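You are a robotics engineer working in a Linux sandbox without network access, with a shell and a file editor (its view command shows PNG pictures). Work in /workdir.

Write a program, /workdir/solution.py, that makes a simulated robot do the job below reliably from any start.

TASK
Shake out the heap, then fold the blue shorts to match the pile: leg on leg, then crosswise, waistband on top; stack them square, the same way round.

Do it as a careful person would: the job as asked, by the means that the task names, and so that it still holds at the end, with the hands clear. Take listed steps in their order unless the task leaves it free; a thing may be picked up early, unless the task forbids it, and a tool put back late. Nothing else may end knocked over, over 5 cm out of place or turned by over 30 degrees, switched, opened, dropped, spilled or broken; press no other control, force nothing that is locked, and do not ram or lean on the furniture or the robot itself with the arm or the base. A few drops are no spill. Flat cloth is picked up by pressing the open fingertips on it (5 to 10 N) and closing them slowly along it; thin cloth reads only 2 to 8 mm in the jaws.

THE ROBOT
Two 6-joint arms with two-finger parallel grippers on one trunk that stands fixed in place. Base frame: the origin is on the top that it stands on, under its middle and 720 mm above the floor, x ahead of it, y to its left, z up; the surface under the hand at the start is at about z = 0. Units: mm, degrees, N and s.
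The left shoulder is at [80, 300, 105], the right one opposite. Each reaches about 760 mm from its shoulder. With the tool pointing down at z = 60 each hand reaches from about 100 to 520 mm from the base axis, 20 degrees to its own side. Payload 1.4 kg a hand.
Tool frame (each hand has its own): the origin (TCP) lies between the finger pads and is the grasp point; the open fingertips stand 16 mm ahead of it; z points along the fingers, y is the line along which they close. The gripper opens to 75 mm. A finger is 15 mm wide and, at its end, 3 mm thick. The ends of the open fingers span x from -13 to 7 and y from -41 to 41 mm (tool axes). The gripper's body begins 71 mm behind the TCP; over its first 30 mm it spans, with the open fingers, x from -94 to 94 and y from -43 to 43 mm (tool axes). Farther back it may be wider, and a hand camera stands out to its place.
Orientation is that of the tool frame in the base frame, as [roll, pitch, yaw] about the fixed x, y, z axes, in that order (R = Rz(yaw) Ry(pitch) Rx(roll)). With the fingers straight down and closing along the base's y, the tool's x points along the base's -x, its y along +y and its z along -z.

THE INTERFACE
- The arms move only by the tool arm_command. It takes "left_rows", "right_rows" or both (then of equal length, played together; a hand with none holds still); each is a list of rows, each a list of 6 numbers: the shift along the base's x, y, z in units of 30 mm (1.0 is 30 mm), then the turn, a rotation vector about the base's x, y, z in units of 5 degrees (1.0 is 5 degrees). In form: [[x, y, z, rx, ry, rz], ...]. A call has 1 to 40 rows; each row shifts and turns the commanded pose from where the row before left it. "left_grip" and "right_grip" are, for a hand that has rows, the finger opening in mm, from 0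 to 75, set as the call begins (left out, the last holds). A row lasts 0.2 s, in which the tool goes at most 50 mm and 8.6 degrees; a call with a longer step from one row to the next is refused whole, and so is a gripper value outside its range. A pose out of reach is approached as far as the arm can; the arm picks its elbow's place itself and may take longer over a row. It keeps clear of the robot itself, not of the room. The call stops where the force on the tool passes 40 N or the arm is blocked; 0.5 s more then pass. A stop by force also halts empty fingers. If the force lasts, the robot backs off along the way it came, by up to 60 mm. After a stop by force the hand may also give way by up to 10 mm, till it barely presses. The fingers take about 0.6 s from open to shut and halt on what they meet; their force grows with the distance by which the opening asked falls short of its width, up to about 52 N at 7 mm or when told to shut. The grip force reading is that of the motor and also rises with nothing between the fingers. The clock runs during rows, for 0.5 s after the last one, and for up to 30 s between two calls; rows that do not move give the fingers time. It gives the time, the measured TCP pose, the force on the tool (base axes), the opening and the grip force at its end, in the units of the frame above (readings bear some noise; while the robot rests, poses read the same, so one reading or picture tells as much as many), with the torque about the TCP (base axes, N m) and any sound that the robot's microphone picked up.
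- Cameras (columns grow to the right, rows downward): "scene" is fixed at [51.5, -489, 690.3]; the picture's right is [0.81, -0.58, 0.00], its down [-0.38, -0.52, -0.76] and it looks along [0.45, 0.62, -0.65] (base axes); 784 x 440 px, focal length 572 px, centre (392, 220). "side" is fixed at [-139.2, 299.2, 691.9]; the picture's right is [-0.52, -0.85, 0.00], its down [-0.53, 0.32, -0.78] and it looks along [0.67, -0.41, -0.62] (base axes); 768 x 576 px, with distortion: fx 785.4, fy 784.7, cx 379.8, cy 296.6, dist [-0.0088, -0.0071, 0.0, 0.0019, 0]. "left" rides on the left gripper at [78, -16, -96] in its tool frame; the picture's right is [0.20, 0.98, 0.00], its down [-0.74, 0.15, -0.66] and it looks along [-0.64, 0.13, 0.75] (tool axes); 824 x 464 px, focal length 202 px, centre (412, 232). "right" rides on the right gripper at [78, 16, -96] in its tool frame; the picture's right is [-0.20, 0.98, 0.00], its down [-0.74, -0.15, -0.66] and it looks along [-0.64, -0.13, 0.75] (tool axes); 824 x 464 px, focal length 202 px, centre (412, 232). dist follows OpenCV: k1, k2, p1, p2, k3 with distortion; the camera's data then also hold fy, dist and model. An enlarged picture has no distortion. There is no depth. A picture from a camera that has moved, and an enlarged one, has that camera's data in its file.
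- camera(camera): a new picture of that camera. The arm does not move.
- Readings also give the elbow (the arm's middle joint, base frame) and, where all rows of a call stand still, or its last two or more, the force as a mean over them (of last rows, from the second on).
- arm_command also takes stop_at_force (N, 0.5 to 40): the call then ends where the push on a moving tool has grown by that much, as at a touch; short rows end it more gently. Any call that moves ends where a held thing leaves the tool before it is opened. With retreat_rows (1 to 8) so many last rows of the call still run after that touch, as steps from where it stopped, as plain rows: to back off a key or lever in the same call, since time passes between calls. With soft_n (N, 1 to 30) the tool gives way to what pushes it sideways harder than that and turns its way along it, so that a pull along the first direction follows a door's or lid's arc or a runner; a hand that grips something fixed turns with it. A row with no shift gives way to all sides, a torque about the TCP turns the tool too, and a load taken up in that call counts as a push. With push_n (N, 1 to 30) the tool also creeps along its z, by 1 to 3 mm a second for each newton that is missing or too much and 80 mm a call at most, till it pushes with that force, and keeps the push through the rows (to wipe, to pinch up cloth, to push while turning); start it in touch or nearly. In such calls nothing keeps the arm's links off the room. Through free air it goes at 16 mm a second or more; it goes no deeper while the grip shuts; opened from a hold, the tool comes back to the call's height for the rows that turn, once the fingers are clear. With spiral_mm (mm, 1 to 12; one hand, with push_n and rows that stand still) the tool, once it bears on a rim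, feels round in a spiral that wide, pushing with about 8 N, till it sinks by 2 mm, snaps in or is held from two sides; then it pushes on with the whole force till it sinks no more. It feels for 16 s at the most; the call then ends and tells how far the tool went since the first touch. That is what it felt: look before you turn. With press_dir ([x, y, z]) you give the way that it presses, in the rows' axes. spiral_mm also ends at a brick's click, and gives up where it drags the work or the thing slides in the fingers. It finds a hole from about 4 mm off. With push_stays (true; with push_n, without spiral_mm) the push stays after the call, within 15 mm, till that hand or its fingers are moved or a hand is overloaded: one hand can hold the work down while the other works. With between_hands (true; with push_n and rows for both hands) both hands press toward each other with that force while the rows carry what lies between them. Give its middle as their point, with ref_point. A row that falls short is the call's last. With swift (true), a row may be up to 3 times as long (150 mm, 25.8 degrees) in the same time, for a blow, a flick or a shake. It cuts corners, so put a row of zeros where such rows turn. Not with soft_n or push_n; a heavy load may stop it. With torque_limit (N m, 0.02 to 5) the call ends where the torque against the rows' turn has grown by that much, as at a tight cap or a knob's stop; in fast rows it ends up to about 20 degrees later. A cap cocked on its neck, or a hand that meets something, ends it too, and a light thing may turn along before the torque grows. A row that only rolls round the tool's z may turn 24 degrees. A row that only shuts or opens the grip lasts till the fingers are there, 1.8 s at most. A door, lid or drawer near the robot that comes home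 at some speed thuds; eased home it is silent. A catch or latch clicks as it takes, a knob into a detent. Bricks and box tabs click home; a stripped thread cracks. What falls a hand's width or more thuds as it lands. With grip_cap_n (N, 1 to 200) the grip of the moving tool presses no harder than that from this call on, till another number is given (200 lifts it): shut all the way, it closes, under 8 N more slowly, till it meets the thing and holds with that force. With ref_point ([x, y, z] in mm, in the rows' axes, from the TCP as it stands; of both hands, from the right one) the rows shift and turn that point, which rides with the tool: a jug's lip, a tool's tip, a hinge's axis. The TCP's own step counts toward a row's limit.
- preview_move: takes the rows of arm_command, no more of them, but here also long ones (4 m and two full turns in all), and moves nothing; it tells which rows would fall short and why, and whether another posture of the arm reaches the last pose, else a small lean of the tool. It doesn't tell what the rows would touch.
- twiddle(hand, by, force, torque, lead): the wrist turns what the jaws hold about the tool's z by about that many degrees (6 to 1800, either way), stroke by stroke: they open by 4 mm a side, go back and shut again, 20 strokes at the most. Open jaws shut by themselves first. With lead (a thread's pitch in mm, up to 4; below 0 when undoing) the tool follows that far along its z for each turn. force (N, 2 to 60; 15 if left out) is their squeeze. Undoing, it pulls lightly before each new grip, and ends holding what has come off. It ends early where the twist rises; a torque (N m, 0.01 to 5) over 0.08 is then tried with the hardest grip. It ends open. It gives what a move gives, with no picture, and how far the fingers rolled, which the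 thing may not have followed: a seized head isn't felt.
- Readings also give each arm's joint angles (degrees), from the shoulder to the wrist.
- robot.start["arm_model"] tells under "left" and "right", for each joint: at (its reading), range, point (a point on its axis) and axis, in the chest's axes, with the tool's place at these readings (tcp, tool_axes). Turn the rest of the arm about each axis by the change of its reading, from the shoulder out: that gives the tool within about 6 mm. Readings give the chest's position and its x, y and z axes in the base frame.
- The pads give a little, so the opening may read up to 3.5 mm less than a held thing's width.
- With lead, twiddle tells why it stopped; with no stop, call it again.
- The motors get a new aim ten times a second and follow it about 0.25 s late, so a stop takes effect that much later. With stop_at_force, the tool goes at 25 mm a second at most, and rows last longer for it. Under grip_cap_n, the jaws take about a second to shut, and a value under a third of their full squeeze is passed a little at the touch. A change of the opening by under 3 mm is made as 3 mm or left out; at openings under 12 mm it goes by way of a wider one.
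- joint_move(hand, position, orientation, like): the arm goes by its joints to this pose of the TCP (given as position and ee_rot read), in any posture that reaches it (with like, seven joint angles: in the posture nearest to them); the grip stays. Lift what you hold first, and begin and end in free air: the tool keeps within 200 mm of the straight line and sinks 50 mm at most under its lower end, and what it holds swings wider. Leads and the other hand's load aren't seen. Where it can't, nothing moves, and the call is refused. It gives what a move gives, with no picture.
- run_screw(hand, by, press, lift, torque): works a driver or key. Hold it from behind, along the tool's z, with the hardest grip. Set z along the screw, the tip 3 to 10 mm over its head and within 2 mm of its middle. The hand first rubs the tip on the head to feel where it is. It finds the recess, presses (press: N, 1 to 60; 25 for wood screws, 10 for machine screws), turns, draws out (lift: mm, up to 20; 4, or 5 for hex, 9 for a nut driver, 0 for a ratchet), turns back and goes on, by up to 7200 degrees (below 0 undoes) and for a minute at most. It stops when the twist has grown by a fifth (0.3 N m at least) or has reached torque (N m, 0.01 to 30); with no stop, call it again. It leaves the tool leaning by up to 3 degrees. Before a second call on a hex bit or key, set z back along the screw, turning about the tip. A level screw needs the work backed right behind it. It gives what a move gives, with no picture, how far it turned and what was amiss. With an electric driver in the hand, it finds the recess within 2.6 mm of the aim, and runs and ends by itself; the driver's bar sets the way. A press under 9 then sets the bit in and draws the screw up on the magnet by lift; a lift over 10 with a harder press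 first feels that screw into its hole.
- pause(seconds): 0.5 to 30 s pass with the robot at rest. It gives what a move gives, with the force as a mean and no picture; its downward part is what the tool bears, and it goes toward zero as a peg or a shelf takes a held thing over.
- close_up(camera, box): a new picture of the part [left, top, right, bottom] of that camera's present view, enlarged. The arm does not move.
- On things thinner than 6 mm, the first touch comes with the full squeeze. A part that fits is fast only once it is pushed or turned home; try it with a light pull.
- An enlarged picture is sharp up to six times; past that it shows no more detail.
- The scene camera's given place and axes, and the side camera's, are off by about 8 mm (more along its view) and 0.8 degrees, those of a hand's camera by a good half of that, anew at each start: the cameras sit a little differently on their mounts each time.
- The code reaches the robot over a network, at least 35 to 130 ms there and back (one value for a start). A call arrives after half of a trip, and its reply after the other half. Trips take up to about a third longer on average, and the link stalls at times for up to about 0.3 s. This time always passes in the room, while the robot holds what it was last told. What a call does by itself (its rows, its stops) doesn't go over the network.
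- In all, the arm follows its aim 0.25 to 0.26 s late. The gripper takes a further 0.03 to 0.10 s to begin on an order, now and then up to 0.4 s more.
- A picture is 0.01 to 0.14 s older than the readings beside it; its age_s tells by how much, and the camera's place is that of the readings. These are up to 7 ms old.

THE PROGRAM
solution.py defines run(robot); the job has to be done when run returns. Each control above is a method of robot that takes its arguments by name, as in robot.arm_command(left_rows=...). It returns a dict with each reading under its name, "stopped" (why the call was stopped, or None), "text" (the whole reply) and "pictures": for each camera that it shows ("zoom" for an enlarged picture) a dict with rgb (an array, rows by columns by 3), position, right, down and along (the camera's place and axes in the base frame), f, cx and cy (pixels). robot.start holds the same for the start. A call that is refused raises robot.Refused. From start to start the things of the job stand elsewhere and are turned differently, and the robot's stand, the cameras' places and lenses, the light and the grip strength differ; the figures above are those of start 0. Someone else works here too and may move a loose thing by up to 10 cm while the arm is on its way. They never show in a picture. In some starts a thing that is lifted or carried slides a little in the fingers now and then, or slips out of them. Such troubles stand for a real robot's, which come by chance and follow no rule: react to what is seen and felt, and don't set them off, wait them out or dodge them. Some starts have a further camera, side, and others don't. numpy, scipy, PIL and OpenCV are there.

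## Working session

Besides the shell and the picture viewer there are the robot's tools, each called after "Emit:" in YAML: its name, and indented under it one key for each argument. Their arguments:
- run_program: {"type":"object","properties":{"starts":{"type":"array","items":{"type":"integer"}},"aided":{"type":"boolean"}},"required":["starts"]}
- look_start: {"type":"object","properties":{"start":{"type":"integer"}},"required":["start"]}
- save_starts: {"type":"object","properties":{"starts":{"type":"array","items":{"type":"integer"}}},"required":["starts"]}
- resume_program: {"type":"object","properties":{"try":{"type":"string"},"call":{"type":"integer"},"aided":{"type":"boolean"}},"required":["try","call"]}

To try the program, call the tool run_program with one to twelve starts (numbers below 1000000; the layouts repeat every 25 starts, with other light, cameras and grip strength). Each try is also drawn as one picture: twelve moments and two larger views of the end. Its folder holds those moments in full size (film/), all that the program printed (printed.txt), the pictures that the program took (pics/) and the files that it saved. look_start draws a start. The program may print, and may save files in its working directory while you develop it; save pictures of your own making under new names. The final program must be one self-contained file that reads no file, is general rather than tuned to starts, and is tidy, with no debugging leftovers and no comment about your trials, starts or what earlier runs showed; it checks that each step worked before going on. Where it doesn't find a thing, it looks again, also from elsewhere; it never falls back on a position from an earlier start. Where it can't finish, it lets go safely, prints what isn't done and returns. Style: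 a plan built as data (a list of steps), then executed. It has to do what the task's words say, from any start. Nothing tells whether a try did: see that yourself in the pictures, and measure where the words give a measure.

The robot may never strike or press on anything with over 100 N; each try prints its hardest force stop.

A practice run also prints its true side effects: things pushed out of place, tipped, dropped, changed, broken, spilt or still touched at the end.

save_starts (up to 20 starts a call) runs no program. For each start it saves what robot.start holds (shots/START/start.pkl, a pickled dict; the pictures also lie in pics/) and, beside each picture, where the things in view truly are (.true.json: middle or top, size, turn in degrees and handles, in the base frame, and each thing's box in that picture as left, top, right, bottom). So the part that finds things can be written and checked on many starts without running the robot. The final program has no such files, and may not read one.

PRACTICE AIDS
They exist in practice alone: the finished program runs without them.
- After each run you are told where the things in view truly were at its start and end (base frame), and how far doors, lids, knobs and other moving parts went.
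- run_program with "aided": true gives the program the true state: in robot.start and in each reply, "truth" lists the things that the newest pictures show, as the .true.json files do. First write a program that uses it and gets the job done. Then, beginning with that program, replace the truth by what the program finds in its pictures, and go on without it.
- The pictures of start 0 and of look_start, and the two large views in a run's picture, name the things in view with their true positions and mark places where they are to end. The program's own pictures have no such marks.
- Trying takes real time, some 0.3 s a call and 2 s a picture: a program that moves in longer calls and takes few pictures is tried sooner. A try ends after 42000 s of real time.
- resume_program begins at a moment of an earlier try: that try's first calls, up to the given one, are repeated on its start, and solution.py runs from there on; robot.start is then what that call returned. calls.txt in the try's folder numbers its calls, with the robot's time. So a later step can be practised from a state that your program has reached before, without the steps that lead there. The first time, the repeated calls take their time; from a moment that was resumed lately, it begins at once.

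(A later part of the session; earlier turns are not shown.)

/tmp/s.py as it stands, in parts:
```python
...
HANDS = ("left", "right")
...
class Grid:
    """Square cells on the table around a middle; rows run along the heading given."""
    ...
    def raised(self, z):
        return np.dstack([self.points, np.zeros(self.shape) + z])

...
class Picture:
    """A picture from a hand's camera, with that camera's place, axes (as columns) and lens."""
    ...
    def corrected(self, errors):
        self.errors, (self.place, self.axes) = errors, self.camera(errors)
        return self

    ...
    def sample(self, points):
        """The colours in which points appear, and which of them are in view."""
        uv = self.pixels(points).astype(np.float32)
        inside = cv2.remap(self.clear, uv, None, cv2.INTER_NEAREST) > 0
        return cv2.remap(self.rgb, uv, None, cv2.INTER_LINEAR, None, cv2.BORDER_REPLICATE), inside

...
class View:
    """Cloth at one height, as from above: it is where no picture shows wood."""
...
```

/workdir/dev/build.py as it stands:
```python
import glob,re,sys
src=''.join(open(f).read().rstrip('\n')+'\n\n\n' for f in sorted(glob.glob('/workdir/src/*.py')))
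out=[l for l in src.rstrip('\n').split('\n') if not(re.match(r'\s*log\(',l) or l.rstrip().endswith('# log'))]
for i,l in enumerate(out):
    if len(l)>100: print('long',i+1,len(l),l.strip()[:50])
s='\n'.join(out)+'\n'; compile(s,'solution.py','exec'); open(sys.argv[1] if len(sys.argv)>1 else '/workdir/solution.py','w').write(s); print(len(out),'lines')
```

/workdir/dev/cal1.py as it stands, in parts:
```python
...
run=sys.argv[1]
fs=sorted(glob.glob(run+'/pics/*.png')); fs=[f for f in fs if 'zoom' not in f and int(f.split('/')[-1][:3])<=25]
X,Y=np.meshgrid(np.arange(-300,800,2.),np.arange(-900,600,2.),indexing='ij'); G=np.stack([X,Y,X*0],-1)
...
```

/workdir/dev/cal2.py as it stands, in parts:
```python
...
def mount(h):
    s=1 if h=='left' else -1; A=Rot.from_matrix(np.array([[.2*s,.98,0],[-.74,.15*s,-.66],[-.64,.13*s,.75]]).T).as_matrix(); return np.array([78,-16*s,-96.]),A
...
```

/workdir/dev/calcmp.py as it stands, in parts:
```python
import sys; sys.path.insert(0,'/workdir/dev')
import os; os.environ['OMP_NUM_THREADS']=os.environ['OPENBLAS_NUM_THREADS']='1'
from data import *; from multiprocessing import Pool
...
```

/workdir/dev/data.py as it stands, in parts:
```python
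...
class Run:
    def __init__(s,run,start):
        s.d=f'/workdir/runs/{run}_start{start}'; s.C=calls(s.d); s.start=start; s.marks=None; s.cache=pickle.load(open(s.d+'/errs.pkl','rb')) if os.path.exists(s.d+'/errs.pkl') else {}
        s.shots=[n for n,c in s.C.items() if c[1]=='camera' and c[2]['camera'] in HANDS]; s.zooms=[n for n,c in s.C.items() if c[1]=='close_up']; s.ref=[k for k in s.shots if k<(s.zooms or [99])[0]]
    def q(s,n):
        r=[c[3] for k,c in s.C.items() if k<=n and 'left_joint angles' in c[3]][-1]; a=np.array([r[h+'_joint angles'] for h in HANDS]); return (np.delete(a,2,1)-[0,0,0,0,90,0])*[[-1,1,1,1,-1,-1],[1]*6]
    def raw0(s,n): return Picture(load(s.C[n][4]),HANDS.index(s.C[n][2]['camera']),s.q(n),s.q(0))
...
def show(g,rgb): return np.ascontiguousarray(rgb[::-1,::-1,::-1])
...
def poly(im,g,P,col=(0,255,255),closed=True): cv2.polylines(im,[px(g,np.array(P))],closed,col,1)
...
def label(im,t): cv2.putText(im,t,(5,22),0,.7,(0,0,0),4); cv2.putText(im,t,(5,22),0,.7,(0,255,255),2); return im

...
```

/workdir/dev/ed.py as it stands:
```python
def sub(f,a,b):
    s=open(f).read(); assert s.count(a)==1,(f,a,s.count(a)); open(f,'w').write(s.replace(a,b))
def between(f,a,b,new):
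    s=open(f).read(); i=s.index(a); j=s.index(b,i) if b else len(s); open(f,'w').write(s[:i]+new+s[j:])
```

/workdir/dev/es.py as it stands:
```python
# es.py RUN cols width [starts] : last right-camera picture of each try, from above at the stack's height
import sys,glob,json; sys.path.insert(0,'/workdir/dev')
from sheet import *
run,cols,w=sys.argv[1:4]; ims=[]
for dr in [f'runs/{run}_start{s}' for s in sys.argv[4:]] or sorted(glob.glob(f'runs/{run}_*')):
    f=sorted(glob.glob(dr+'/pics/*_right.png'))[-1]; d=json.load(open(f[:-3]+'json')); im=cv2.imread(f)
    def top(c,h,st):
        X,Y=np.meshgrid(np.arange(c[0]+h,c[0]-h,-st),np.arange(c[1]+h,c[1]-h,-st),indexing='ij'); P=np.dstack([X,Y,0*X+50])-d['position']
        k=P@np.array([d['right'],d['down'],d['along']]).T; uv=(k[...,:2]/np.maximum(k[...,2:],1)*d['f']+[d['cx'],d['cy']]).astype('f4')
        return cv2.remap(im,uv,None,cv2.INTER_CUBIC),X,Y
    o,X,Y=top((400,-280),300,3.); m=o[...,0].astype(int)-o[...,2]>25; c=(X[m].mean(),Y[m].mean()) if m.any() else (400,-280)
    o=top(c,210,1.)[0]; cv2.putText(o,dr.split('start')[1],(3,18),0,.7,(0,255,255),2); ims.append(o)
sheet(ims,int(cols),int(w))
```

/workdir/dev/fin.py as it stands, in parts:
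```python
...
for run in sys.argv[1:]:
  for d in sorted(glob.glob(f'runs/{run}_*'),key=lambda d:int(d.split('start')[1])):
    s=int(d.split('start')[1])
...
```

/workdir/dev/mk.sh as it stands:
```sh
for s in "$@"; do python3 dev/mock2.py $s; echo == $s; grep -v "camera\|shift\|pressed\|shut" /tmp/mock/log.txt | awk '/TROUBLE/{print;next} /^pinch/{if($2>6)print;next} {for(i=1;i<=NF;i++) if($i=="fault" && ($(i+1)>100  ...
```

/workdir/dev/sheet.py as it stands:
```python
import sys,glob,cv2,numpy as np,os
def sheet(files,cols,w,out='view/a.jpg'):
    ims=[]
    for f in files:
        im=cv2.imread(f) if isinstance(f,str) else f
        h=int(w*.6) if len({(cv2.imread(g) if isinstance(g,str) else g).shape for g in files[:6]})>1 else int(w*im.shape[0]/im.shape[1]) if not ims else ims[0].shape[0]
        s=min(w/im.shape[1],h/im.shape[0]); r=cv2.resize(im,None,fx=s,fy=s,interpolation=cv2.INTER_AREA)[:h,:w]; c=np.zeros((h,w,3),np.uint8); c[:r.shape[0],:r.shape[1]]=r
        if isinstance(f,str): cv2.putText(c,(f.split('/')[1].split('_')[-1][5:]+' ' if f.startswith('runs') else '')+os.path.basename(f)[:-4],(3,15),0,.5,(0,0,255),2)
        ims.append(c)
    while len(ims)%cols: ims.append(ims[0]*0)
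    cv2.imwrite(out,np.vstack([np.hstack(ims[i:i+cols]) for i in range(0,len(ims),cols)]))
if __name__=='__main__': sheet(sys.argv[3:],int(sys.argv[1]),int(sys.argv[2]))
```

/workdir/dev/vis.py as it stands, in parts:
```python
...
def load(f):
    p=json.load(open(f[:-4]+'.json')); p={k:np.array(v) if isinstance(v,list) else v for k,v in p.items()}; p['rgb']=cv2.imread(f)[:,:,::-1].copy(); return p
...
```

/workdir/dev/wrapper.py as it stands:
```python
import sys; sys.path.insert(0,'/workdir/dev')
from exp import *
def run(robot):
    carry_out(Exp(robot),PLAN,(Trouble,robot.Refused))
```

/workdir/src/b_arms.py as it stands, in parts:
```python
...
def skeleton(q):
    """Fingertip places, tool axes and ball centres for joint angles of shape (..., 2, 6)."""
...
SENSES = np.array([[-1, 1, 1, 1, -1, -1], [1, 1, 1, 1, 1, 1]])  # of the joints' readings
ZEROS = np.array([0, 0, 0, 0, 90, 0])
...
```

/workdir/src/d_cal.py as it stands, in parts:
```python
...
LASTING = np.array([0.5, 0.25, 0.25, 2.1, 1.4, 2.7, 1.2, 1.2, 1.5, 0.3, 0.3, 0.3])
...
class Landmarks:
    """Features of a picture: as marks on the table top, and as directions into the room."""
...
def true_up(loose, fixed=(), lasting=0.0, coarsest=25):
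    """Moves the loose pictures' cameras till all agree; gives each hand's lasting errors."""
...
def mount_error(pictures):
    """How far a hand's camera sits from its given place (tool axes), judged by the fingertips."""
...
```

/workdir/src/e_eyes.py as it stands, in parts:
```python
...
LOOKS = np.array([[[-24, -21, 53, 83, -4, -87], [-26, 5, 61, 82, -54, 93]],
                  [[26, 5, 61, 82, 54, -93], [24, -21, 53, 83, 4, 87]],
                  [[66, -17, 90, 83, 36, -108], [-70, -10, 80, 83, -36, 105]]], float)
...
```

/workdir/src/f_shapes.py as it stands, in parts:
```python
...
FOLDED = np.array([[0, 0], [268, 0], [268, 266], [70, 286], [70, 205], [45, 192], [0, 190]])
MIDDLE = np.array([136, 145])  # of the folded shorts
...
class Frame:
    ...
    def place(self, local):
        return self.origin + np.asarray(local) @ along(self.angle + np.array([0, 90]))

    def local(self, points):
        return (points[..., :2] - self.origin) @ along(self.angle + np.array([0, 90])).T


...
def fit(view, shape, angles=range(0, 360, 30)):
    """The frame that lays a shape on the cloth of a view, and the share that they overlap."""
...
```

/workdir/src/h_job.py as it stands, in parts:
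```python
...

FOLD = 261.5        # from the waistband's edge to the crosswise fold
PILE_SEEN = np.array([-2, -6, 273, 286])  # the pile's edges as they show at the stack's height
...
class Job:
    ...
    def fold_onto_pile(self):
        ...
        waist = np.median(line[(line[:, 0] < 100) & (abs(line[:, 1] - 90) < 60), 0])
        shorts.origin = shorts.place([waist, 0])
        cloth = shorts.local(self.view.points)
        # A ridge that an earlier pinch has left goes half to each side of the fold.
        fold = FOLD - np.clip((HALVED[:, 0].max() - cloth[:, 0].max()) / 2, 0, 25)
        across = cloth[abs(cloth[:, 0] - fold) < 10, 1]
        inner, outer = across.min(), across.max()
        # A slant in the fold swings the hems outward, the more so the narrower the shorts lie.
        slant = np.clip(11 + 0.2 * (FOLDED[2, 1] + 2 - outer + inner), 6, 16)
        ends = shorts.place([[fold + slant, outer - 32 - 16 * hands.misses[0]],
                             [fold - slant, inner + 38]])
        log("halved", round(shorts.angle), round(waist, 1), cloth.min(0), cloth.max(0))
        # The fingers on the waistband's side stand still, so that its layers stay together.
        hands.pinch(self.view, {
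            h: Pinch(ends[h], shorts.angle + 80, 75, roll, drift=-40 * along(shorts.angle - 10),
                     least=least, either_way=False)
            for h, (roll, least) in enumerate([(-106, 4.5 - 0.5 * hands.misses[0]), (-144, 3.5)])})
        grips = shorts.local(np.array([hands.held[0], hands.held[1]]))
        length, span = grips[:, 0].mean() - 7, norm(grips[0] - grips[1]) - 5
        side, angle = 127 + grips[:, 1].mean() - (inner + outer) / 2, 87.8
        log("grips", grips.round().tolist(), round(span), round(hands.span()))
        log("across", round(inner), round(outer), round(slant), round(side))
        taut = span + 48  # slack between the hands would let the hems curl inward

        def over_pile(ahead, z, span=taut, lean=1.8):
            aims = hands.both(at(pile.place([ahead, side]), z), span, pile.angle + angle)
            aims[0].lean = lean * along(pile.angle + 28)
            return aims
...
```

```bash
cd /workdir; python3 - <<'E'
import sys; sys.path.insert(0,'/workdir/dev')
from ed import *
J='src/h_job.py'
sub(J,"FOLD = 261.5 ","FOLD = 255.0 ")
sub(J,"side, angle = 127 +","side, angle = 125 +")
sub(J,"slant = np.clip(11 + 0.2","slant = np.clip(10 + 0.2")
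E
cp dev/wrapper.py solution.py; sh dev/mk.sh 0 7 21 2>&1 | cut -c1-100 | tail; grep -E "^(placed|over|lengths|TROUBLE|edges)" /tmp/mock/log.txt; python3 dev/build.py; cp solution.py old/solution_048.py; cp -r src old/src_048; grep -nE "log\(|# log|open\(|draw\(|peek|note\(" solution.py | grep -v "np.log"; awk 'length>100' solution.py | wc -l; python3 -c "import solution"
```

```text
== 0
pinch 12.9 [[-30.0, 41.0, 74.0, 50.0, -8.0, -27.0], [69.0, 22.0, 108.0, 30.0, 34.0, 57.0]] {0: (arra
The shorts lie folded on the pile.
== 7
pinch 14.8 [[-40.0, 40.0, 76.0, 47.0, -12.0, -36.0], [65.0, 12.0, 118.0, 36.0, 24.0, 59.0]] {0: (arr
The shorts lie folded on the pile.
== 21
pinch 6.3 [[-55.0, -16.0, 145.0, 33.0, -22.0, -49.0], [52.0, 66.0, 30.0, 59.0, 22.0, 40.0]] {0: (arr
#72 t=133.4 real=7 cpu=0.11 16  L[147. 294. 100.]  w25/50 R[219. -81. 103.]  w25/50 n[177 136   0]  
pinch 11.3 [[-28.0, 41.0, 73.0, 59.0, -3.0, -28.0], [72.0, 28.0, 97.0, 42.0, 31.0, 66.0]] {0: (array
lengths [310. 310.]
overlap 0.9979049039451724
placed 7 [[215.0, 222.0], [208.0, 26.0]] [66. 66.]
over -5
edges [0 0 0 5]
1521 lines
1221:    def withdraw(self, troubles):
1515:                    job.withdraw(troubles)
0
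```

Emit:
run_program:
  starts: [448,449,450,451,452,453,454,455,456,457,458,459]

```text
start 448: the program ran to its end; ended at 392 s after 258 calls; force stops 0; side effects: none; picture: runs/048_start448/film.png
truly, at the start (base frame, mm): blue shorts middle [423.0, 211.0, 34.0], its own corners (two of the hem, then the upper outer ends) [[469.0, 217.0, 1.0], [414.0, 335.0, 1.0], [318.0, 297.0, 5.0], [347.0, 150.0, 2.0]], the middle of its top edge [377.0, 274.0, 1.0], 18% lying open; folded shorts middle [439.0, -284.0, 34.0], turned 90.0 degrees; folded shorts middle [459.0, -283.0, 18.0], turned 87.0 degrees; clothes board middle [443.0, -288.0, 5.0], turned 89.0 degrees; clay pot middle [450.0, -680.0, 43.0], turned 90.0 degrees
truly, at the end (base frame, mm): blue shorts middle [412.0, -356.0, 50.0], its own corners (two of the hem, then the upper outer ends) [[254.0, -404.0, 5.0], [455.0, -171.0, 44.0], [276.0, -298.0, 27.0], [278.0, -426.0, 32.0]], the middle of its top edge [303.0, -444.0, 60.0], 33% lying open; folded shorts middle [440.0, -286.0, 34.0], turned 89.0 degrees; folded shorts middle [459.0, -285.0, 18.0], turned 87.0 degrees; clothes board middle [443.0, -289.0, 5.0], turned 89.0 degrees
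truly, parts that move: table gas stove cartridge cover turns from 0 (shut) to 110 (open) degrees: -0 at the start, -0 to -0 on the way, -0 at the end
Could not fold crosswise onto the pile: the jaws did not catch all of the cloth.
Could not lay the legs' side on the pile's: the jaws did not catch all of the cloth.
Could not lay the legs' side on the pile's: the jaws did not catch all of the cloth.
Could not have the stack square: an edge of the shorts lies 47 mm from the pile's.
Not done: have the stack square.

start 449: the program ran to its end; ended at 240 s after 139 calls; force stops 0; side effects: none; picture: runs/048_start449/film.png
truly, at the start (base frame, mm): blue shorts middle [443.0, 165.0, 34.0], its own corners (two of the hem, then the upper outer ends) [[488.0, 154.0, 1.0], [481.0, 284.0, 1.0], [377.0, 284.0, 5.0], [349.0, 137.0, 2.0]], the middle of its top edge [424.0, 241.0, 1.0], 18% lying open; folded shorts middle [383.0, -287.0, 34.0], turned 90.0 degrees; folded shorts middle [403.0, -286.0, 18.0], turned 87.0 degrees; clothes board middle [387.0, -291.0, 5.0], turned 89.0 degrees; clay pot middle [400.0, -730.0, 43.0], turned 90.0 degrees
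truly, at the end (base frame, mm): blue shorts middle [389.0, -305.0, 54.0], its own corners (two of the hem, then the upper outer ends) [[329.0, -146.0, 44.0], [357.0, -165.0, 44.0], [245.0, -258.0, 70.0], [254.0, -267.0, 45.0]], the middle of its top edge [255.0, -420.0, 62.0], 28% lying open; folded shorts middle [383.0, -287.0, 34.0], turned 90.0 degrees; clay pot middle [400.0, -730.0, 43.0], turned 90.0 degrees; folded shorts middle [403.0, -286.0, 18.0], turned 87.0 degrees; table gas stove middle [30.0, -670.0, 50.0], turned -90.0 degrees; clothes board middle [387.0, -291.0, 5.0], turned 89.0 degrees
The shorts lie folded on the pile.

start 450: the program ran to its end; ended at 229 s after 139 calls; force stops 0; side effects: none; picture: runs/048_start450/film.png
truly, at the start (base frame, mm): blue shorts middle [412.0, 127.0, 34.0], its own corners (two of the hem, then the upper outer ends) [[454.0, 108.0, 1.0], [472.0, 237.0, 1.0], [370.0, 257.0, 5.0], [314.0, 117.0, 2.0]], the middle of its top edge [407.0, 205.0, 1.0], 18% lying open; folded shorts middle [438.0, -299.0, 34.0], turned 93.0 degrees; folded shorts middle [457.0, -297.0, 18.0], turned 91.0 degrees; clothes board middle [443.0, -302.0, 5.0], turned 92.0 degrees
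truly, at the end (base frame, mm): blue shorts middle [445.0, -317.0, 54.0], its own corners (two of the hem, then the upper outer ends) [[366.0, -176.0, 54.0], [414.0, -149.0, 43.0], [303.0, -270.0, 45.0], [349.0, -304.0, 44.0]], the middle of its top edge [301.0, -442.0, 62.0], 29% lying open; table gas stove middle [80.0, -720.0, 50.0], turned -90.0 degrees; folded shorts middle [439.0, -299.0, 34.0], turned 93.0 degrees; folded shorts middle [458.0, -297.0, 18.0], turned 91.0 degrees; clothes board middle [443.0, -302.0, 5.0], turned 92.0 degrees; clay pot middle [450.0, -780.0, 43.0], turned 90.0 degrees
The shorts lie folded on the pile.

start 451: the program ran to its end; ended at 316 s after 187 calls; force stops 0; side effects: none; picture: runs/048_start451/film.png
truly, at the start (base frame, mm): blue shorts middle [326.0, 227.0, 34.0], its own corners (two of the hem, then the upper outer ends) [[363.0, 198.0, 1.0], [409.0, 320.0, 1.0], [314.0, 362.0, 5.0], [229.0, 239.0, 2.0]], the middle of its top edge [339.0, 304.0, 1.0], 18% lying open; folded shorts middle [329.0, -240.0, 34.0], turned 92.0 degrees; clothes board middle [333.0, -244.0, 5.0], turned 91.0 degrees; clay pot middle [350.0, -680.0, 43.0], turned 90.0 degrees
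truly, at the end (base frame, mm): blue shorts middle [331.0, -248.0, 55.0], its own corners (two of the hem, then the upper outer ends) [[257.0, -96.0, 51.0], [280.0, -102.0, 44.0], [192.0, -204.0, 69.0], [182.0, -222.0, 54.0]], the middle of its top edge [220.0, -346.0, 52.0], 27% lying open; clay pot middle [350.0, -680.0, 43.0], turned 90.0 degrees; folded shorts middle [330.0, -240.0, 34.0], turned 92.0 degrees; folded shorts middle [348.0, -238.0, 18.0], turned 90.0 degrees; table gas stove middle [-20.0, -620.0, 50.0], turned -90.0 degrees; clothes board middle [333.0, -244.0, 5.0], turned 91.0 degrees
Could not spread the shorts by their waistband: the hands held only a part of the waistband.
The shorts lie folded on the pile.

start 452: the program ran to its end; ended at 277 s after 166 calls; force stops 0; side effects: none; picture: runs/048_start452/film.png
truly, at the start (base frame, mm): blue shorts middle [334.0, 230.0, 34.0], its own corners (two of the hem, then the upper outer ends) [[379.0, 217.0, 1.0], [376.0, 347.0, 1.0], [272.0, 351.0, 5.0], [239.0, 205.0, 2.0]], the middle of its top edge [317.0, 306.0, 1.0], 18% lying open; folded shorts middle [357.0, -284.0, 34.0], turned 90.0 degrees; folded shorts middle [376.0, -281.0, 18.0], turned 88.0 degrees; clothes board middle [361.0, -287.0, 5.0], turned 89.0 degrees; clay pot middle [350.0, -680.0, 43.0], turned 90.0 degrees
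truly, at the end (base frame, mm): blue shorts middle [363.0, -303.0, 53.0], its own corners (two of the hem, then the upper outer ends) [[287.0, -158.0, 43.0], [333.0, -148.0, 43.0], [214.0, -281.0, 82.0], [220.0, -258.0, 56.0]], the middle of its top edge [229.0, -434.0, 52.0], 30% lying open; clay pot middle [350.0, -680.0, 43.0], turned 90.0 degrees; folded shorts middle [357.0, -284.0, 34.0], turned 90.0 degrees; folded shorts middle [376.0, -281.0, 18.0], turned 88.0 degrees; clothes board middle [361.0, -287.0, 5.0], turned 89.0 degrees; table gas stove middle [-20.0, -620.0, 50.0], turned -90.0 degrees
The shorts lie folded on the pile.

start 453: the program ran to its end; ended at 381 s after 244 calls; force stops 0; side effects: none; picture: runs/048_start453/film.png
truly, at the start (base frame, mm): blue shorts middle [431.0, 189.0, 34.0], its own corners (two of the hem, then the upper outer ends) [[478.0, 188.0, 1.0], [443.0, 313.0, 1.0], [342.0, 291.0, 5.0], [345.0, 141.0, 2.0]], the middle of its top edge [396.0, 259.0, 1.0], 18% lying open; folded shorts middle [391.0, -302.0, 34.0], turned 87.0 degrees; clothes board middle [395.0, -306.0, 5.0], turned 85.0 degrees; clay pot middle [400.0, -730.0, 43.0], turned 90.0 degrees
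truly, at the end (base frame, mm): blue shorts middle [387.0, -319.0, 52.0], its own corners (two of the hem, then the upper outer ends) [[303.0, -167.0, 41.0], [383.0, -171.0, 44.0], [242.0, -276.0, 68.0], [251.0, -267.0, 51.0]], the middle of its top edge [244.0, -441.0, 57.0], 30% lying open; clay pot middle [400.0, -730.0, 43.0], turned 90.0 degrees; folded shorts middle [392.0, -303.0, 34.0], turned 86.0 degrees; table gas stove middle [30.0, -670.0, 50.0], turned -90.0 degrees; folded shorts middle [412.0, -307.0, 18.0], turned 84.0 degrees; clothes board middle [395.0, -307.0, 5.0], turned 85.0 degrees; table gas stove cartridge cover middle [22.0, -790.0, 92.0], turned to -0.0 degrees (shut 0.0, open 110.0)
truly, parts that move: table gas stove cartridge cover turns from 0 (shut) to 110 (open) degrees: -0 at the start, -0 to -0 on the way, -0 at the end
Could not lay the legs' side on the pile's: the jaws did not catch all of the cloth.
The shorts lie folded on the pile.

start 454: the program ran to its end; ended at 347 s after 228 calls; force stops 0; side effects: none; picture: runs/048_start454/film.png
truly, at the start (base frame, mm): blue shorts middle [409.0, 94.0, 34.0], its own corners (two of the hem, then the upper outer ends) [[453.0, 77.0, 1.0], [462.0, 207.0, 1.0], [358.0, 220.0, 5.0], [313.0, 77.0, 2.0]], the middle of its top edge [399.0, 171.0, 1.0], 18% lying open; folded shorts middle [433.0, -359.0, 34.0], turned 89.0 degrees; folded shorts middle [453.0, -360.0, 18.0], turned 86.0 degrees; clothes board middle [437.0, -363.0, 5.0], turned 88.0 degrees
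truly, at the end (base frame, mm): blue shorts middle [434.0, -385.0, 54.0], its own corners (two of the hem, then the upper outer ends) [[350.0, -247.0, 56.0], [415.0, -247.0, 44.0], [306.0, -334.0, 66.0], [291.0, -331.0, 42.0]], the middle of its top edge [289.0, -485.0, 55.0], 29% lying open; folded shorts middle [434.0, -360.0, 34.0], turned 88.0 degrees; folded shorts middle [454.0, -360.0, 18.0], turned 86.0 degrees; clothes board middle [438.0, -363.0, 5.0], turned 87.0 degrees; table gas stove middle [80.0, -720.0, 50.0], turned -90.0 degrees; clay pot middle [450.0, -780.0, 43.0], turned 90.0 degrees
truly, parts that move: table gas stove gas valve slides from 0 (shut) to 14 (open) mm: -0 at the start, -0 to -0 on the way, -0 at the end
Could not lay the legs' side on the pile's: the arms were stopped (stopped in row 1 (left hand): the held thing left the tool; the commanded pose is now the measured one).
The shorts lie folded on the pile.

start 455: the program ran to its end; ended at 413 s after 232 calls; force stops 0; side effects: none; picture: runs/048_start455/film.png
truly, at the start (base frame, mm): blue shorts middle [441.0, 187.0, 34.0], its own corners (two of the hem, then the upper outer ends) [[485.0, 170.0, 1.0], [494.0, 299.0, 1.0], [391.0, 313.0, 5.0], [344.0, 171.0, 2.0]], the middle of its top edge [432.0, 264.0, 1.0], 18% lying open; folded shorts middle [404.0, -276.0, 34.0], turned 93.0 degrees; folded shorts middle [423.0, -274.0, 18.0], turned 90.0 degrees; clothes board middle [408.0, -280.0, 5.0], turned 92.0 degrees; clay pot middle [400.0, -730.0, 43.0], turned 90.0 degrees
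truly, at the end (base frame, mm): blue shorts middle [405.0, -292.0, 53.0], its own corners (two of the hem, then the upper outer ends) [[320.0, -136.0, 48.0], [362.0, -141.0, 44.0], [260.0, -265.0, 62.0], [276.0, -265.0, 44.0]], the middle of its top edge [272.0, -432.0, 51.0], 29% lying open; clay pot middle [400.0, -730.0, 43.0], turned 90.0 degrees; folded shorts middle [404.0, -276.0, 34.0], turned 93.0 degrees; table gas stove middle [30.0, -670.0, 50.0], turned -90.0 degrees; folded shorts middle [423.0, -274.0, 18.0], turned 90.0 degrees; clothes board middle [408.0, -280.0, 5.0], turned 92.0 degrees
truly, parts that move: table gas stove cartridge cover turns from 0 (shut) to 110 (open) degrees: -0 at the start, -0 to -0 on the way, -0 at the end
Could not spread the shorts by their waistband: a leg lies over the waistband.
Could not spread the shorts by their waistband: the hands held only a part of the waistband.
Could not spread the shorts by their waistband: a leg lies doubled over.
The shorts lie folded on the pile.

start 456: the program ran to its end; ended at 305 s after 196 calls; force stops 0; side effects: none; picture: runs/048_start456/film.png
truly, at the start (base frame, mm): blue shorts middle [399.0, 113.0, 34.0], its own corners (two of the hem, then the upper outer ends) [[440.0, 91.0, 1.0], [467.0, 218.0, 1.0], [367.0, 246.0, 5.0], [301.0, 111.0, 2.0]], the middle of its top edge [401.0, 191.0, 1.0], 18% lying open; folded shorts middle [441.0, -354.0, 34.0], turned 97.0 degrees; folded shorts middle [459.0, -355.0, 18.0], turned 94.0 degrees; clothes board middle [446.0, -358.0, 5.0], turned 96.0 degrees
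truly, at the end (base frame, mm): blue shorts middle [441.0, -370.0, 53.0], its own corners (two of the hem, then the upper outer ends) [[343.0, -237.0, 45.0], [417.0, -246.0, 44.0], [297.0, -331.0, 58.0], [313.0, -318.0, 58.0]], the middle of its top edge [307.0, -500.0, 51.0], 29% lying open; folded shorts middle [442.0, -355.0, 34.0], turned 97.0 degrees; table gas stove middle [80.0, -720.0, 50.0], turned -90.0 degrees; folded shorts middle [460.0, -355.0, 18.0], turned 94.0 degrees; clothes board middle [446.0, -358.0, 5.0], turned 96.0 degrees; clay pot middle [450.0, -780.0, 43.0], turned 90.0 degrees
truly, parts that move: table gas stove cartridge cover turns from 0 (shut) to 110 (open) degrees: -0 at the start, -0 to -0 on the way, -0 at the end
The shorts lie folded on the pile.

start 457: the program ran to its end; ended at 246 s after 141 calls; force stops 0; side effects: none; picture: runs/048_start457/film.png
truly, at the start (base frame, mm): blue shorts middle [342.0, 94.0, 34.0], its own corners (two of the hem, then the upper outer ends) [[389.0, 92.0, 1.0], [355.0, 218.0, 1.0], [253.0, 197.0, 5.0], [256.0, 47.0, 2.0]], the middle of its top edge [308.0, 164.0, 1.0], 18% lying open; folded shorts middle [338.0, -361.0, 34.0], turned 94.0 degrees; folded shorts middle [357.0, -360.0, 18.0], turned 91.0 degrees; clothes board middle [342.0, -365.0, 5.0], turned 92.0 degrees
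truly, at the end (base frame, mm): blue shorts middle [342.0, -384.0, 53.0], its own corners (two of the hem, then the upper outer ends) [[253.0, -232.0, 34.0], [300.0, -263.0, 43.0], [194.0, -361.0, 62.0], [219.0, -348.0, 49.0]], the middle of its top edge [215.0, -519.0, 50.0], 29% lying open; folded shorts middle [338.0, -361.0, 34.0], turned 94.0 degrees; folded shorts middle [357.0, -360.0, 18.0], turned 91.0 degrees; clothes board middle [342.0, -365.0, 5.0], turned 92.0 degrees; clay pot middle [350.0, -780.0, 43.0], turned 90.0 degrees
The shorts lie folded on the pile.

start 458: the program ran to its end; ended at 334 s after 227 calls; force stops 0; side effects: none; picture: runs/048_start458/film.png
truly, at the start (base frame, mm): blue shorts middle [417.0, 89.0, 34.0], its own corners (two of the hem, then the upper outer ends) [[463.0, 81.0, 1.0], [446.0, 210.0, 1.0], [342.0, 202.0, 5.0], [325.0, 53.0, 2.0]], the middle of its top edge [391.0, 163.0, 1.0], 18% lying open; folded shorts middle [443.0, -360.0, 34.0], turned 95.0 degrees; folded shorts middle [462.0, -360.0, 18.0], turned 93.0 degrees; clothes board middle [448.0, -363.0, 5.0], turned 94.0 degrees
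truly, at the end (base frame, mm): blue shorts middle [458.0, -386.0, 53.0], its own corners (two of the hem, then the upper outer ends) [[375.0, -237.0, 44.0], [409.0, -248.0, 44.0], [321.0, -370.0, 66.0], [306.0, -354.0, 59.0]], the middle of its top edge [333.0, -528.0, 53.0], 29% lying open; folded shorts middle [444.0, -361.0, 34.0], turned 95.0 degrees; folded shorts middle [462.0, -360.0, 18.0], turned 93.0 degrees; table gas stove middle [80.0, -720.0, 50.0], turned -90.0 degrees; clothes board middle [448.0, -364.0, 5.0], turned 94.0 degrees; clay pot middle [450.0, -780.0, 43.0], turned 90.0 degrees
truly, parts that move: table gas stove gas valve slides from 0 (shut) to 14 (open) mm: -0 at the start, -0 to -0 on the way, -0 at the end
Could not lay the legs' side on the pile's: the jaws did not catch all of the cloth.
The shorts lie folded on the pile.

start 459: the program ran to its end; ended at 265 s after 159 calls; force stops 0; side effects: none; picture: runs/048_start459/film.png
truly, at the start (base frame, mm): blue shorts middle [402.0, 141.0, 34.0], its own corners (two of the hem, then the upper outer ends) [[440.0, 114.0, 1.0], [484.0, 236.0, 1.0], [388.0, 277.0, 5.0], [305.0, 152.0, 2.0]], the middle of its top edge [414.0, 219.0, 1.0], 18% lying open; folded shorts middle [449.0, -299.0, 34.0], turned 91.0 degrees; folded shorts middle [469.0, -296.0, 18.0], turned 88.0 degrees; clothes board middle [453.0, -303.0, 5.0], turned 90.0 degrees
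truly, at the end (base frame, mm): blue shorts middle [450.0, -320.0, 53.0], its own corners (two of the hem, then the upper outer ends) [[377.0, -151.0, 45.0], [428.0, -184.0, 44.0], [313.0, -293.0, 81.0], [301.0, -289.0, 56.0]], the middle of its top edge [319.0, -454.0, 57.0], 29% lying open; table gas stove middle [80.0, -720.0, 50.0], turned -90.0 degrees; folded shorts middle [449.0, -299.0, 34.0], turned 91.0 degrees; folded shorts middle [469.0, -296.0, 18.0], turned 88.0 degrees
The shorts lie folded on the pile.
```

```bash
cd /workdir; python3 dev/es.py 048 4 400; ls runs/048_start449/pics | tail -8; cat runs/048_start449/pics/$(ls runs/048_start449/pics | grep right.json | tail -1)
```

```text
148_right.json
148_right.png
162_left.json
162_left.png
163_right.json
163_right.png
166_right.json
166_right.png
{"position": [271.9, -486.9, 473.7], "right": [-0.021, -0.9778, 0.2089], "down": [-0.9997, 0.0176, -0.0185], "along": [0.0143, -0.2092, -0.9778], "f": 202.0, "cx": 412.0, "cy": 232.0, "age_s": 0.047}
```

View /workdir/view/a.jpg

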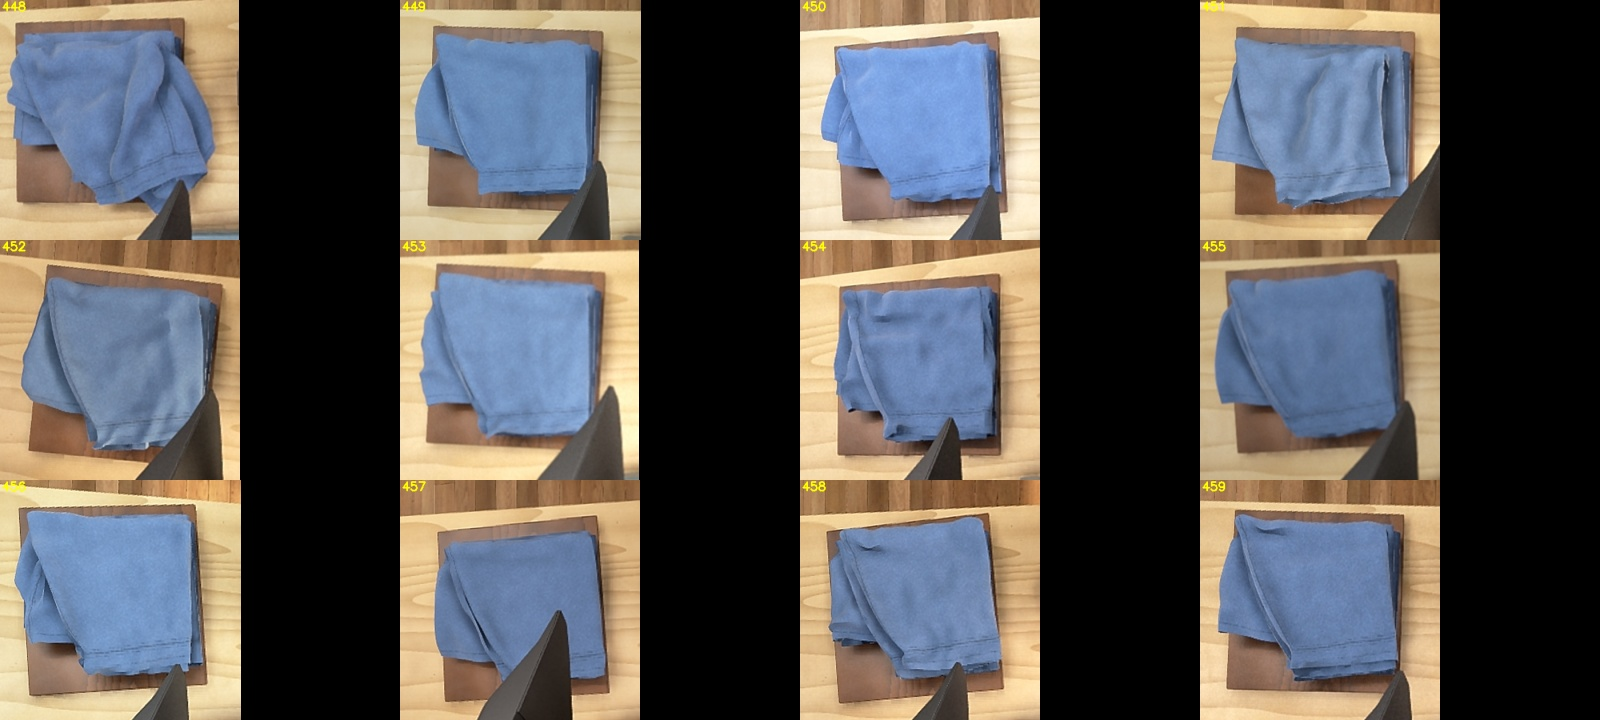

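Emit:
save_starts:
  starts: [448]

```text
shots/448: start.pkl, pics/000_scene.true.json, pics/000_right.true.json, pics/000_left.true.json, pics/000_side.true.json
```

```bash
cd /workdir; cmp solution.py old/solution_048.py && echo same; ls -l --time-style=full-iso runs/048_*/printed.txt | awk '{print $7}' | sort | tail -1; cat dev/sheet.py; python3 - <<'E'
import numpy as np
E={448:((440,-286,89),[[254,-404],[455,-171],[276,-298],[278,-426],[303,-444]]),
449:((383,-287,90),[[329,-146],[357,-165],[245,-258],[254,-267],[255,-420]]),
450:((439,-299,93),[[366,-176],[414,-149],[303,-270],[349,-304],[301,-442]]),
451:((330,-240,92),[[257,-96],[280,-102],[192,-204],[182,-222],[220,-346]]),
452:((357,-284,90),[[287,-158],[333,-148],[214,-281],[220,-258],[229,-434]]),
453:((392,-303,86),[[303,-167],[383,-171],[242,-276],[251,-267],[244,-441]]),
454:((434,-360,88),[[350,-247],[415,-247],[306,-334],[291,-331],[289,-485]]),
455:((404,-276,93),[[320,-136],[362,-141],[260,-265],[276,-265],[272,-432]]),
456:((442,-355,97),[[343,-237],[417,-246],[297,-331],[313,-318],[307,-500]]),
457:((338,-361,94),[[253,-232],[300,-263],[194,-361],[219,-348],[215,-519]]),
458:((444,-361,95),[[375,-237],[409,-248],[321,-370],[306,-354],[333,-528]]),
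459:((449,-299,91),[[377,-151],[428,-184],[313,-293],[301,-289],[319,-454]])}
for s,((x,y,a),P) in E.items():
    a=np.radians(a-90); R=np.array([[np.cos(a),-np.sin(a)],[np.sin(a),np.cos(a)]]); print(s,((np.array(P)-[x,y])@R+[136,145]).round().astype(int).tolist())
E
```

```text
same
11:35:57.566305085
import sys,glob,cv2,numpy as np,os
def sheet(files,cols,w,out='view/a.jpg'):
    ims=[]
    for f in files:
        im=cv2.imread(f) if isinstance(f,str) else f
        h=int(w*.6) if len({(cv2.imread(g) if isinstance(g,str) else g).shape for g in files[:6]})>1 else int(w*im.shape[0]/im.shape[1]) if not ims else ims[0].shape[0]
        s=min(w/im.shape[1],h/im.shape[0]); r=cv2.resize(im,None,fx=s,fy=s,interpolation=cv2.INTER_AREA)[:h,:w]; c=np.zeros((h,w,3),np.uint8); c[:r.shape[0],:r.shape[1]]=r
        if isinstance(f,str): cv2.putText(c,(f.split('/')[1].split('_')[-1][5:]+' ' if f.startswith('runs') else '')+os.path.basename(f)[:-4],(3,15),0,.5,(0,0,255),2)
        ims.append(c)
    while len(ims)%cols: ims.append(ims[0]*0)
    cv2.imwrite(out,np.vstack([np.hstack(ims[i:i+cols]) for i in range(0,len(ims),cols)]))
if __name__=='__main__': sheet(sys.argv[3:],int(sys.argv[1]),int(sys.argv[2]))
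448 [[-48, 24], [149, 260], [-28, 130], [-24, 2], [2, -15]]
449 [[82, 286], [110, 267], [-2, 174], [7, 165], [8, 12]]
450 [[70, 272], [119, 296], [2, 181], [46, 145], [-9, 9]]
451 [[68, 291], [91, 285], [-1, 186], [-11, 168], [22, 43]]
452 [[66, 271], [112, 281], [-7, 148], [-1, 171], [8, -5]]
453 [[38, 274], [118, 276], [-16, 161], [-7, 171], [-2, -3]]
454 [[48, 255], [113, 257], [7, 167], [-8, 169], [-5, 15]]
455 [[59, 289], [101, 282], [-7, 164], [9, 163], [-4, -4]]
456 [[52, 274], [124, 256], [-5, 186], [12, 197], [-16, 18]]
457 [[60, 280], [105, 245], [-8, 155], [18, 166], [2, -4]]
458 [[78, 275], [111, 261], [13, 147], [-1, 164], [11, -12]]
459 [[67, 294], [117, 260], [0, 153], [-12, 158], [3, -8]]
```

Emit:
save_starts:
  starts: [449,450,451,452,453,454,455,456,457,458,459]

```text
shots/449: start.pkl, pics/000_scene.true.json, pics/000_right.true.json, pics/000_left.true.json, pics/000_side.true.json
shots/450: start.pkl, pics/000_scene.true.json, pics/000_right.true.json, pics/000_left.true.json, pics/000_side.true.json
shots/451: start.pkl, pics/000_scene.true.json, pics/000_right.true.json, pics/000_left.true.json, pics/000_side.true.json
shots/452: start.pkl, pics/000_scene.true.json, pics/000_right.true.json, pics/000_left.true.json, pics/000_side.true.json
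shots/453: start.pkl, pics/000_scene.true.json, pics/000_right.true.json, pics/000_left.true.json, pics/000_side.true.json
shots/454: start.pkl, pics/000_scene.true.json, pics/000_right.true.json, pics/000_left.true.json, pics/000_side.true.json
shots/455: start.pkl, pics/000_scene.true.json, pics/000_right.true.json, pics/000_left.true.json, pics/000_side.true.json
shots/456: start.pkl, pics/000_scene.true.json, pics/000_right.true.json, pics/000_left.true.json, pics/000_side.true.json
shots/457: start.pkl, pics/000_scene.true.json, pics/000_right.true.json, pics/000_left.true.json, pics/000_side.true.json
shots/458: start.pkl, pics/000_scene.true.json, pics/000_right.true.json, pics/000_left.true.json, pics/000_side.true.json
shots/459: start.pkl, pics/000_scene.true.json, pics/000_right.true.json, pics/000_left.true.json, pics/000_side.true.json
```

```bash
cd /workdir; cat > dev/um.py <<'E'
# um.py RUN [starts] : measures the end of unaided tries against the pile as their own survey saw it
import os; os.environ['OMP_NUM_THREADS']='1'; os.environ['OPENBLAS_NUM_THREADS']='1'
import sys,glob,json; sys.path.insert(0,'/workdir/dev')
from data import *; from sheet import sheet
from scipy.optimize import least_squares
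class U:
    def __init__(s,run,start):
        s.d=f'/workdir/runs/{run}_start{start}'; st=pickle.load(open(f'/workdir/shots/{start}/start.pkl','rb')); s.start=start
        s.home=(np.delete(np.array([st[n+'_joint angles'] for n in HANDS]),2,axis=1)-ZEROS)*SENSES
        s.mount=[Picture(st['pictures'][n],h,s.home,s.home).mount for h,n in enumerate(HANDS)]
        s.F=sorted((f for f in glob.glob(s.d+'/pics/*.png') if int(f.split('/')[-1].split('_')[0])>0),key=lambda f:int(f.split('/')[-1].split('_')[0]))
        s.H=[f for f in s.F if 'zoom' not in f]; z=s.F.index(next(f for f in s.F if 'zoom' in f)); ref=s.F[z-6:z]
        P=[s.raw(f) for f in ref]; seats=np.pad([mount_error(P[h::2]) for h in (0,1)],[(0,0),(6,3)]); rng=np.random.default_rng(0)
        for a in range(6):
            s.E=seats+rng.normal(0,0.6*LASTING,(2,12))*(a>0); s.marks=[Landmarks(p.corrected(s.E[p.h].copy())) for p in P]; s.E+=true_up(s.marks,lasting=LASTING)
            if np.mean([p.agreement for p in P])>0.57: break
        s.P=P; s.pile=fit(View(Grid((250,-100),(500,700),3.),P,40),FOLDED)[0]
    def data(s,f): d=json.load(open(f[:-3]+'json')); d['rgb']=cv2.imread(f)[...,::-1]; return d
    def raw(s,f):
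        d=s.data(f); h=int('right' in f.split('/')[-1]); A=np.array([d['right'],d['down'],d['along']]).T; m=s.mount[h]
        def r(x): t,a,_=skeleton(np.array([x,x])); return np.r_[t[h]+a[h]@m[0]-d['position'],200*(a[h]@m[1]-A).ravel()]
        x=min((least_squares(r,L[h]) for L in LOOKS),key=lambda o:o.cost+1e-3*abs(o.x).sum()).x
        q=min(LOOKS,key=lambda L:abs(L[h]-x).max()).copy(); q[h]=x; return Picture(d,h,q,s.home)
    def pic(s,f): p=s.raw(f); p.corrected(s.E[p.h].copy()); true_up([Landmarks(p)],s.marks,coarsest=7); return p
def top(u,p,t,z=52):
    g=Grid(u.pile.place(MIDDLE),200,1.,u.pile.angle); im=show(g,p.sample(g.raised(z))[0]); poly(im,g,u.pile.place(FOLDED)); poly(im,g,u.pile.place([[-25,-25],[293,-25],[293,312],[-25,312]]),(0,0,255)); return label(im,t)
def f(a):
    u=U(*a); P=[u.pic(f) for f in u.H[-3:]]
    try: c=u.pile.local(View(Grid(u.pile.place(MIDDLE),230,2.,u.pile.angle),P,50).points); e=np.r_[c.min(0),c.max(0)].round()
    except Trouble: e=np.zeros(4)
    return top(u,P[-1],str(a[1])),f'{a[1]} near,right,far,left {e} size {e[2:]-e[:2]} pile {u.pile.place(MIDDLE).round()}'
if __name__=='__main__':
    from multiprocessing import Pool
    run=sys.argv[1]; S=[int(s) for s in sys.argv[2:]] or sorted(int(d.split('start')[1]) for d in glob.glob(f'runs/{run}_*'))
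    with Pool(2) as p: O=p.map(f,[(run,s) for s in S],1)
    print(*[o[1] for o in O],sep='\n'); sheet([o[0] for o in O],4,401)
E
timeout 560 python3 dev/um.py 048
```

```text
448 near,right,far,left [-40. -53. 268. 287.] size [308. 340.] pile [ 441. -285.]
449 near,right,far,left [ -8. -11. 274. 293.] size [282. 304.] pile [ 383. -284.]
450 near,right,far,left [-12. -17. 276. 303.] size [288. 320.] pile [ 439. -297.]
451 near,right,far,left [-14.  -3. 272. 297.] size [286. 300.] pile [ 334. -239.]
452 near,right,far,left [-12. -19. 270. 295.] size [282. 314.] pile [ 357. -282.]
453 near,right,far,left [-18.  -9. 268. 291.] size [286. 300.] pile [ 394. -304.]
454 near,right,far,left [-12. -11. 274. 293.] size [286. 304.] pile [ 432. -368.]
455 near,right,far,left [-14. -11. 270. 297.] size [284. 308.] pile [ 408. -276.]
456 near,right,far,left [-16. -15. 270. 295.] size [286. 310.] pile [ 443. -357.]
457 near,right,far,left [-16. -13. 270. 297.] size [286. 310.] pile [ 342. -365.]
458 near,right,far,left [-12. -13. 276. 291.] size [288. 304.] pile [ 447. -365.]
459 near,right,far,left [-18. -21. 272. 293.] size [290. 314.] pile [ 452. -300.]
```

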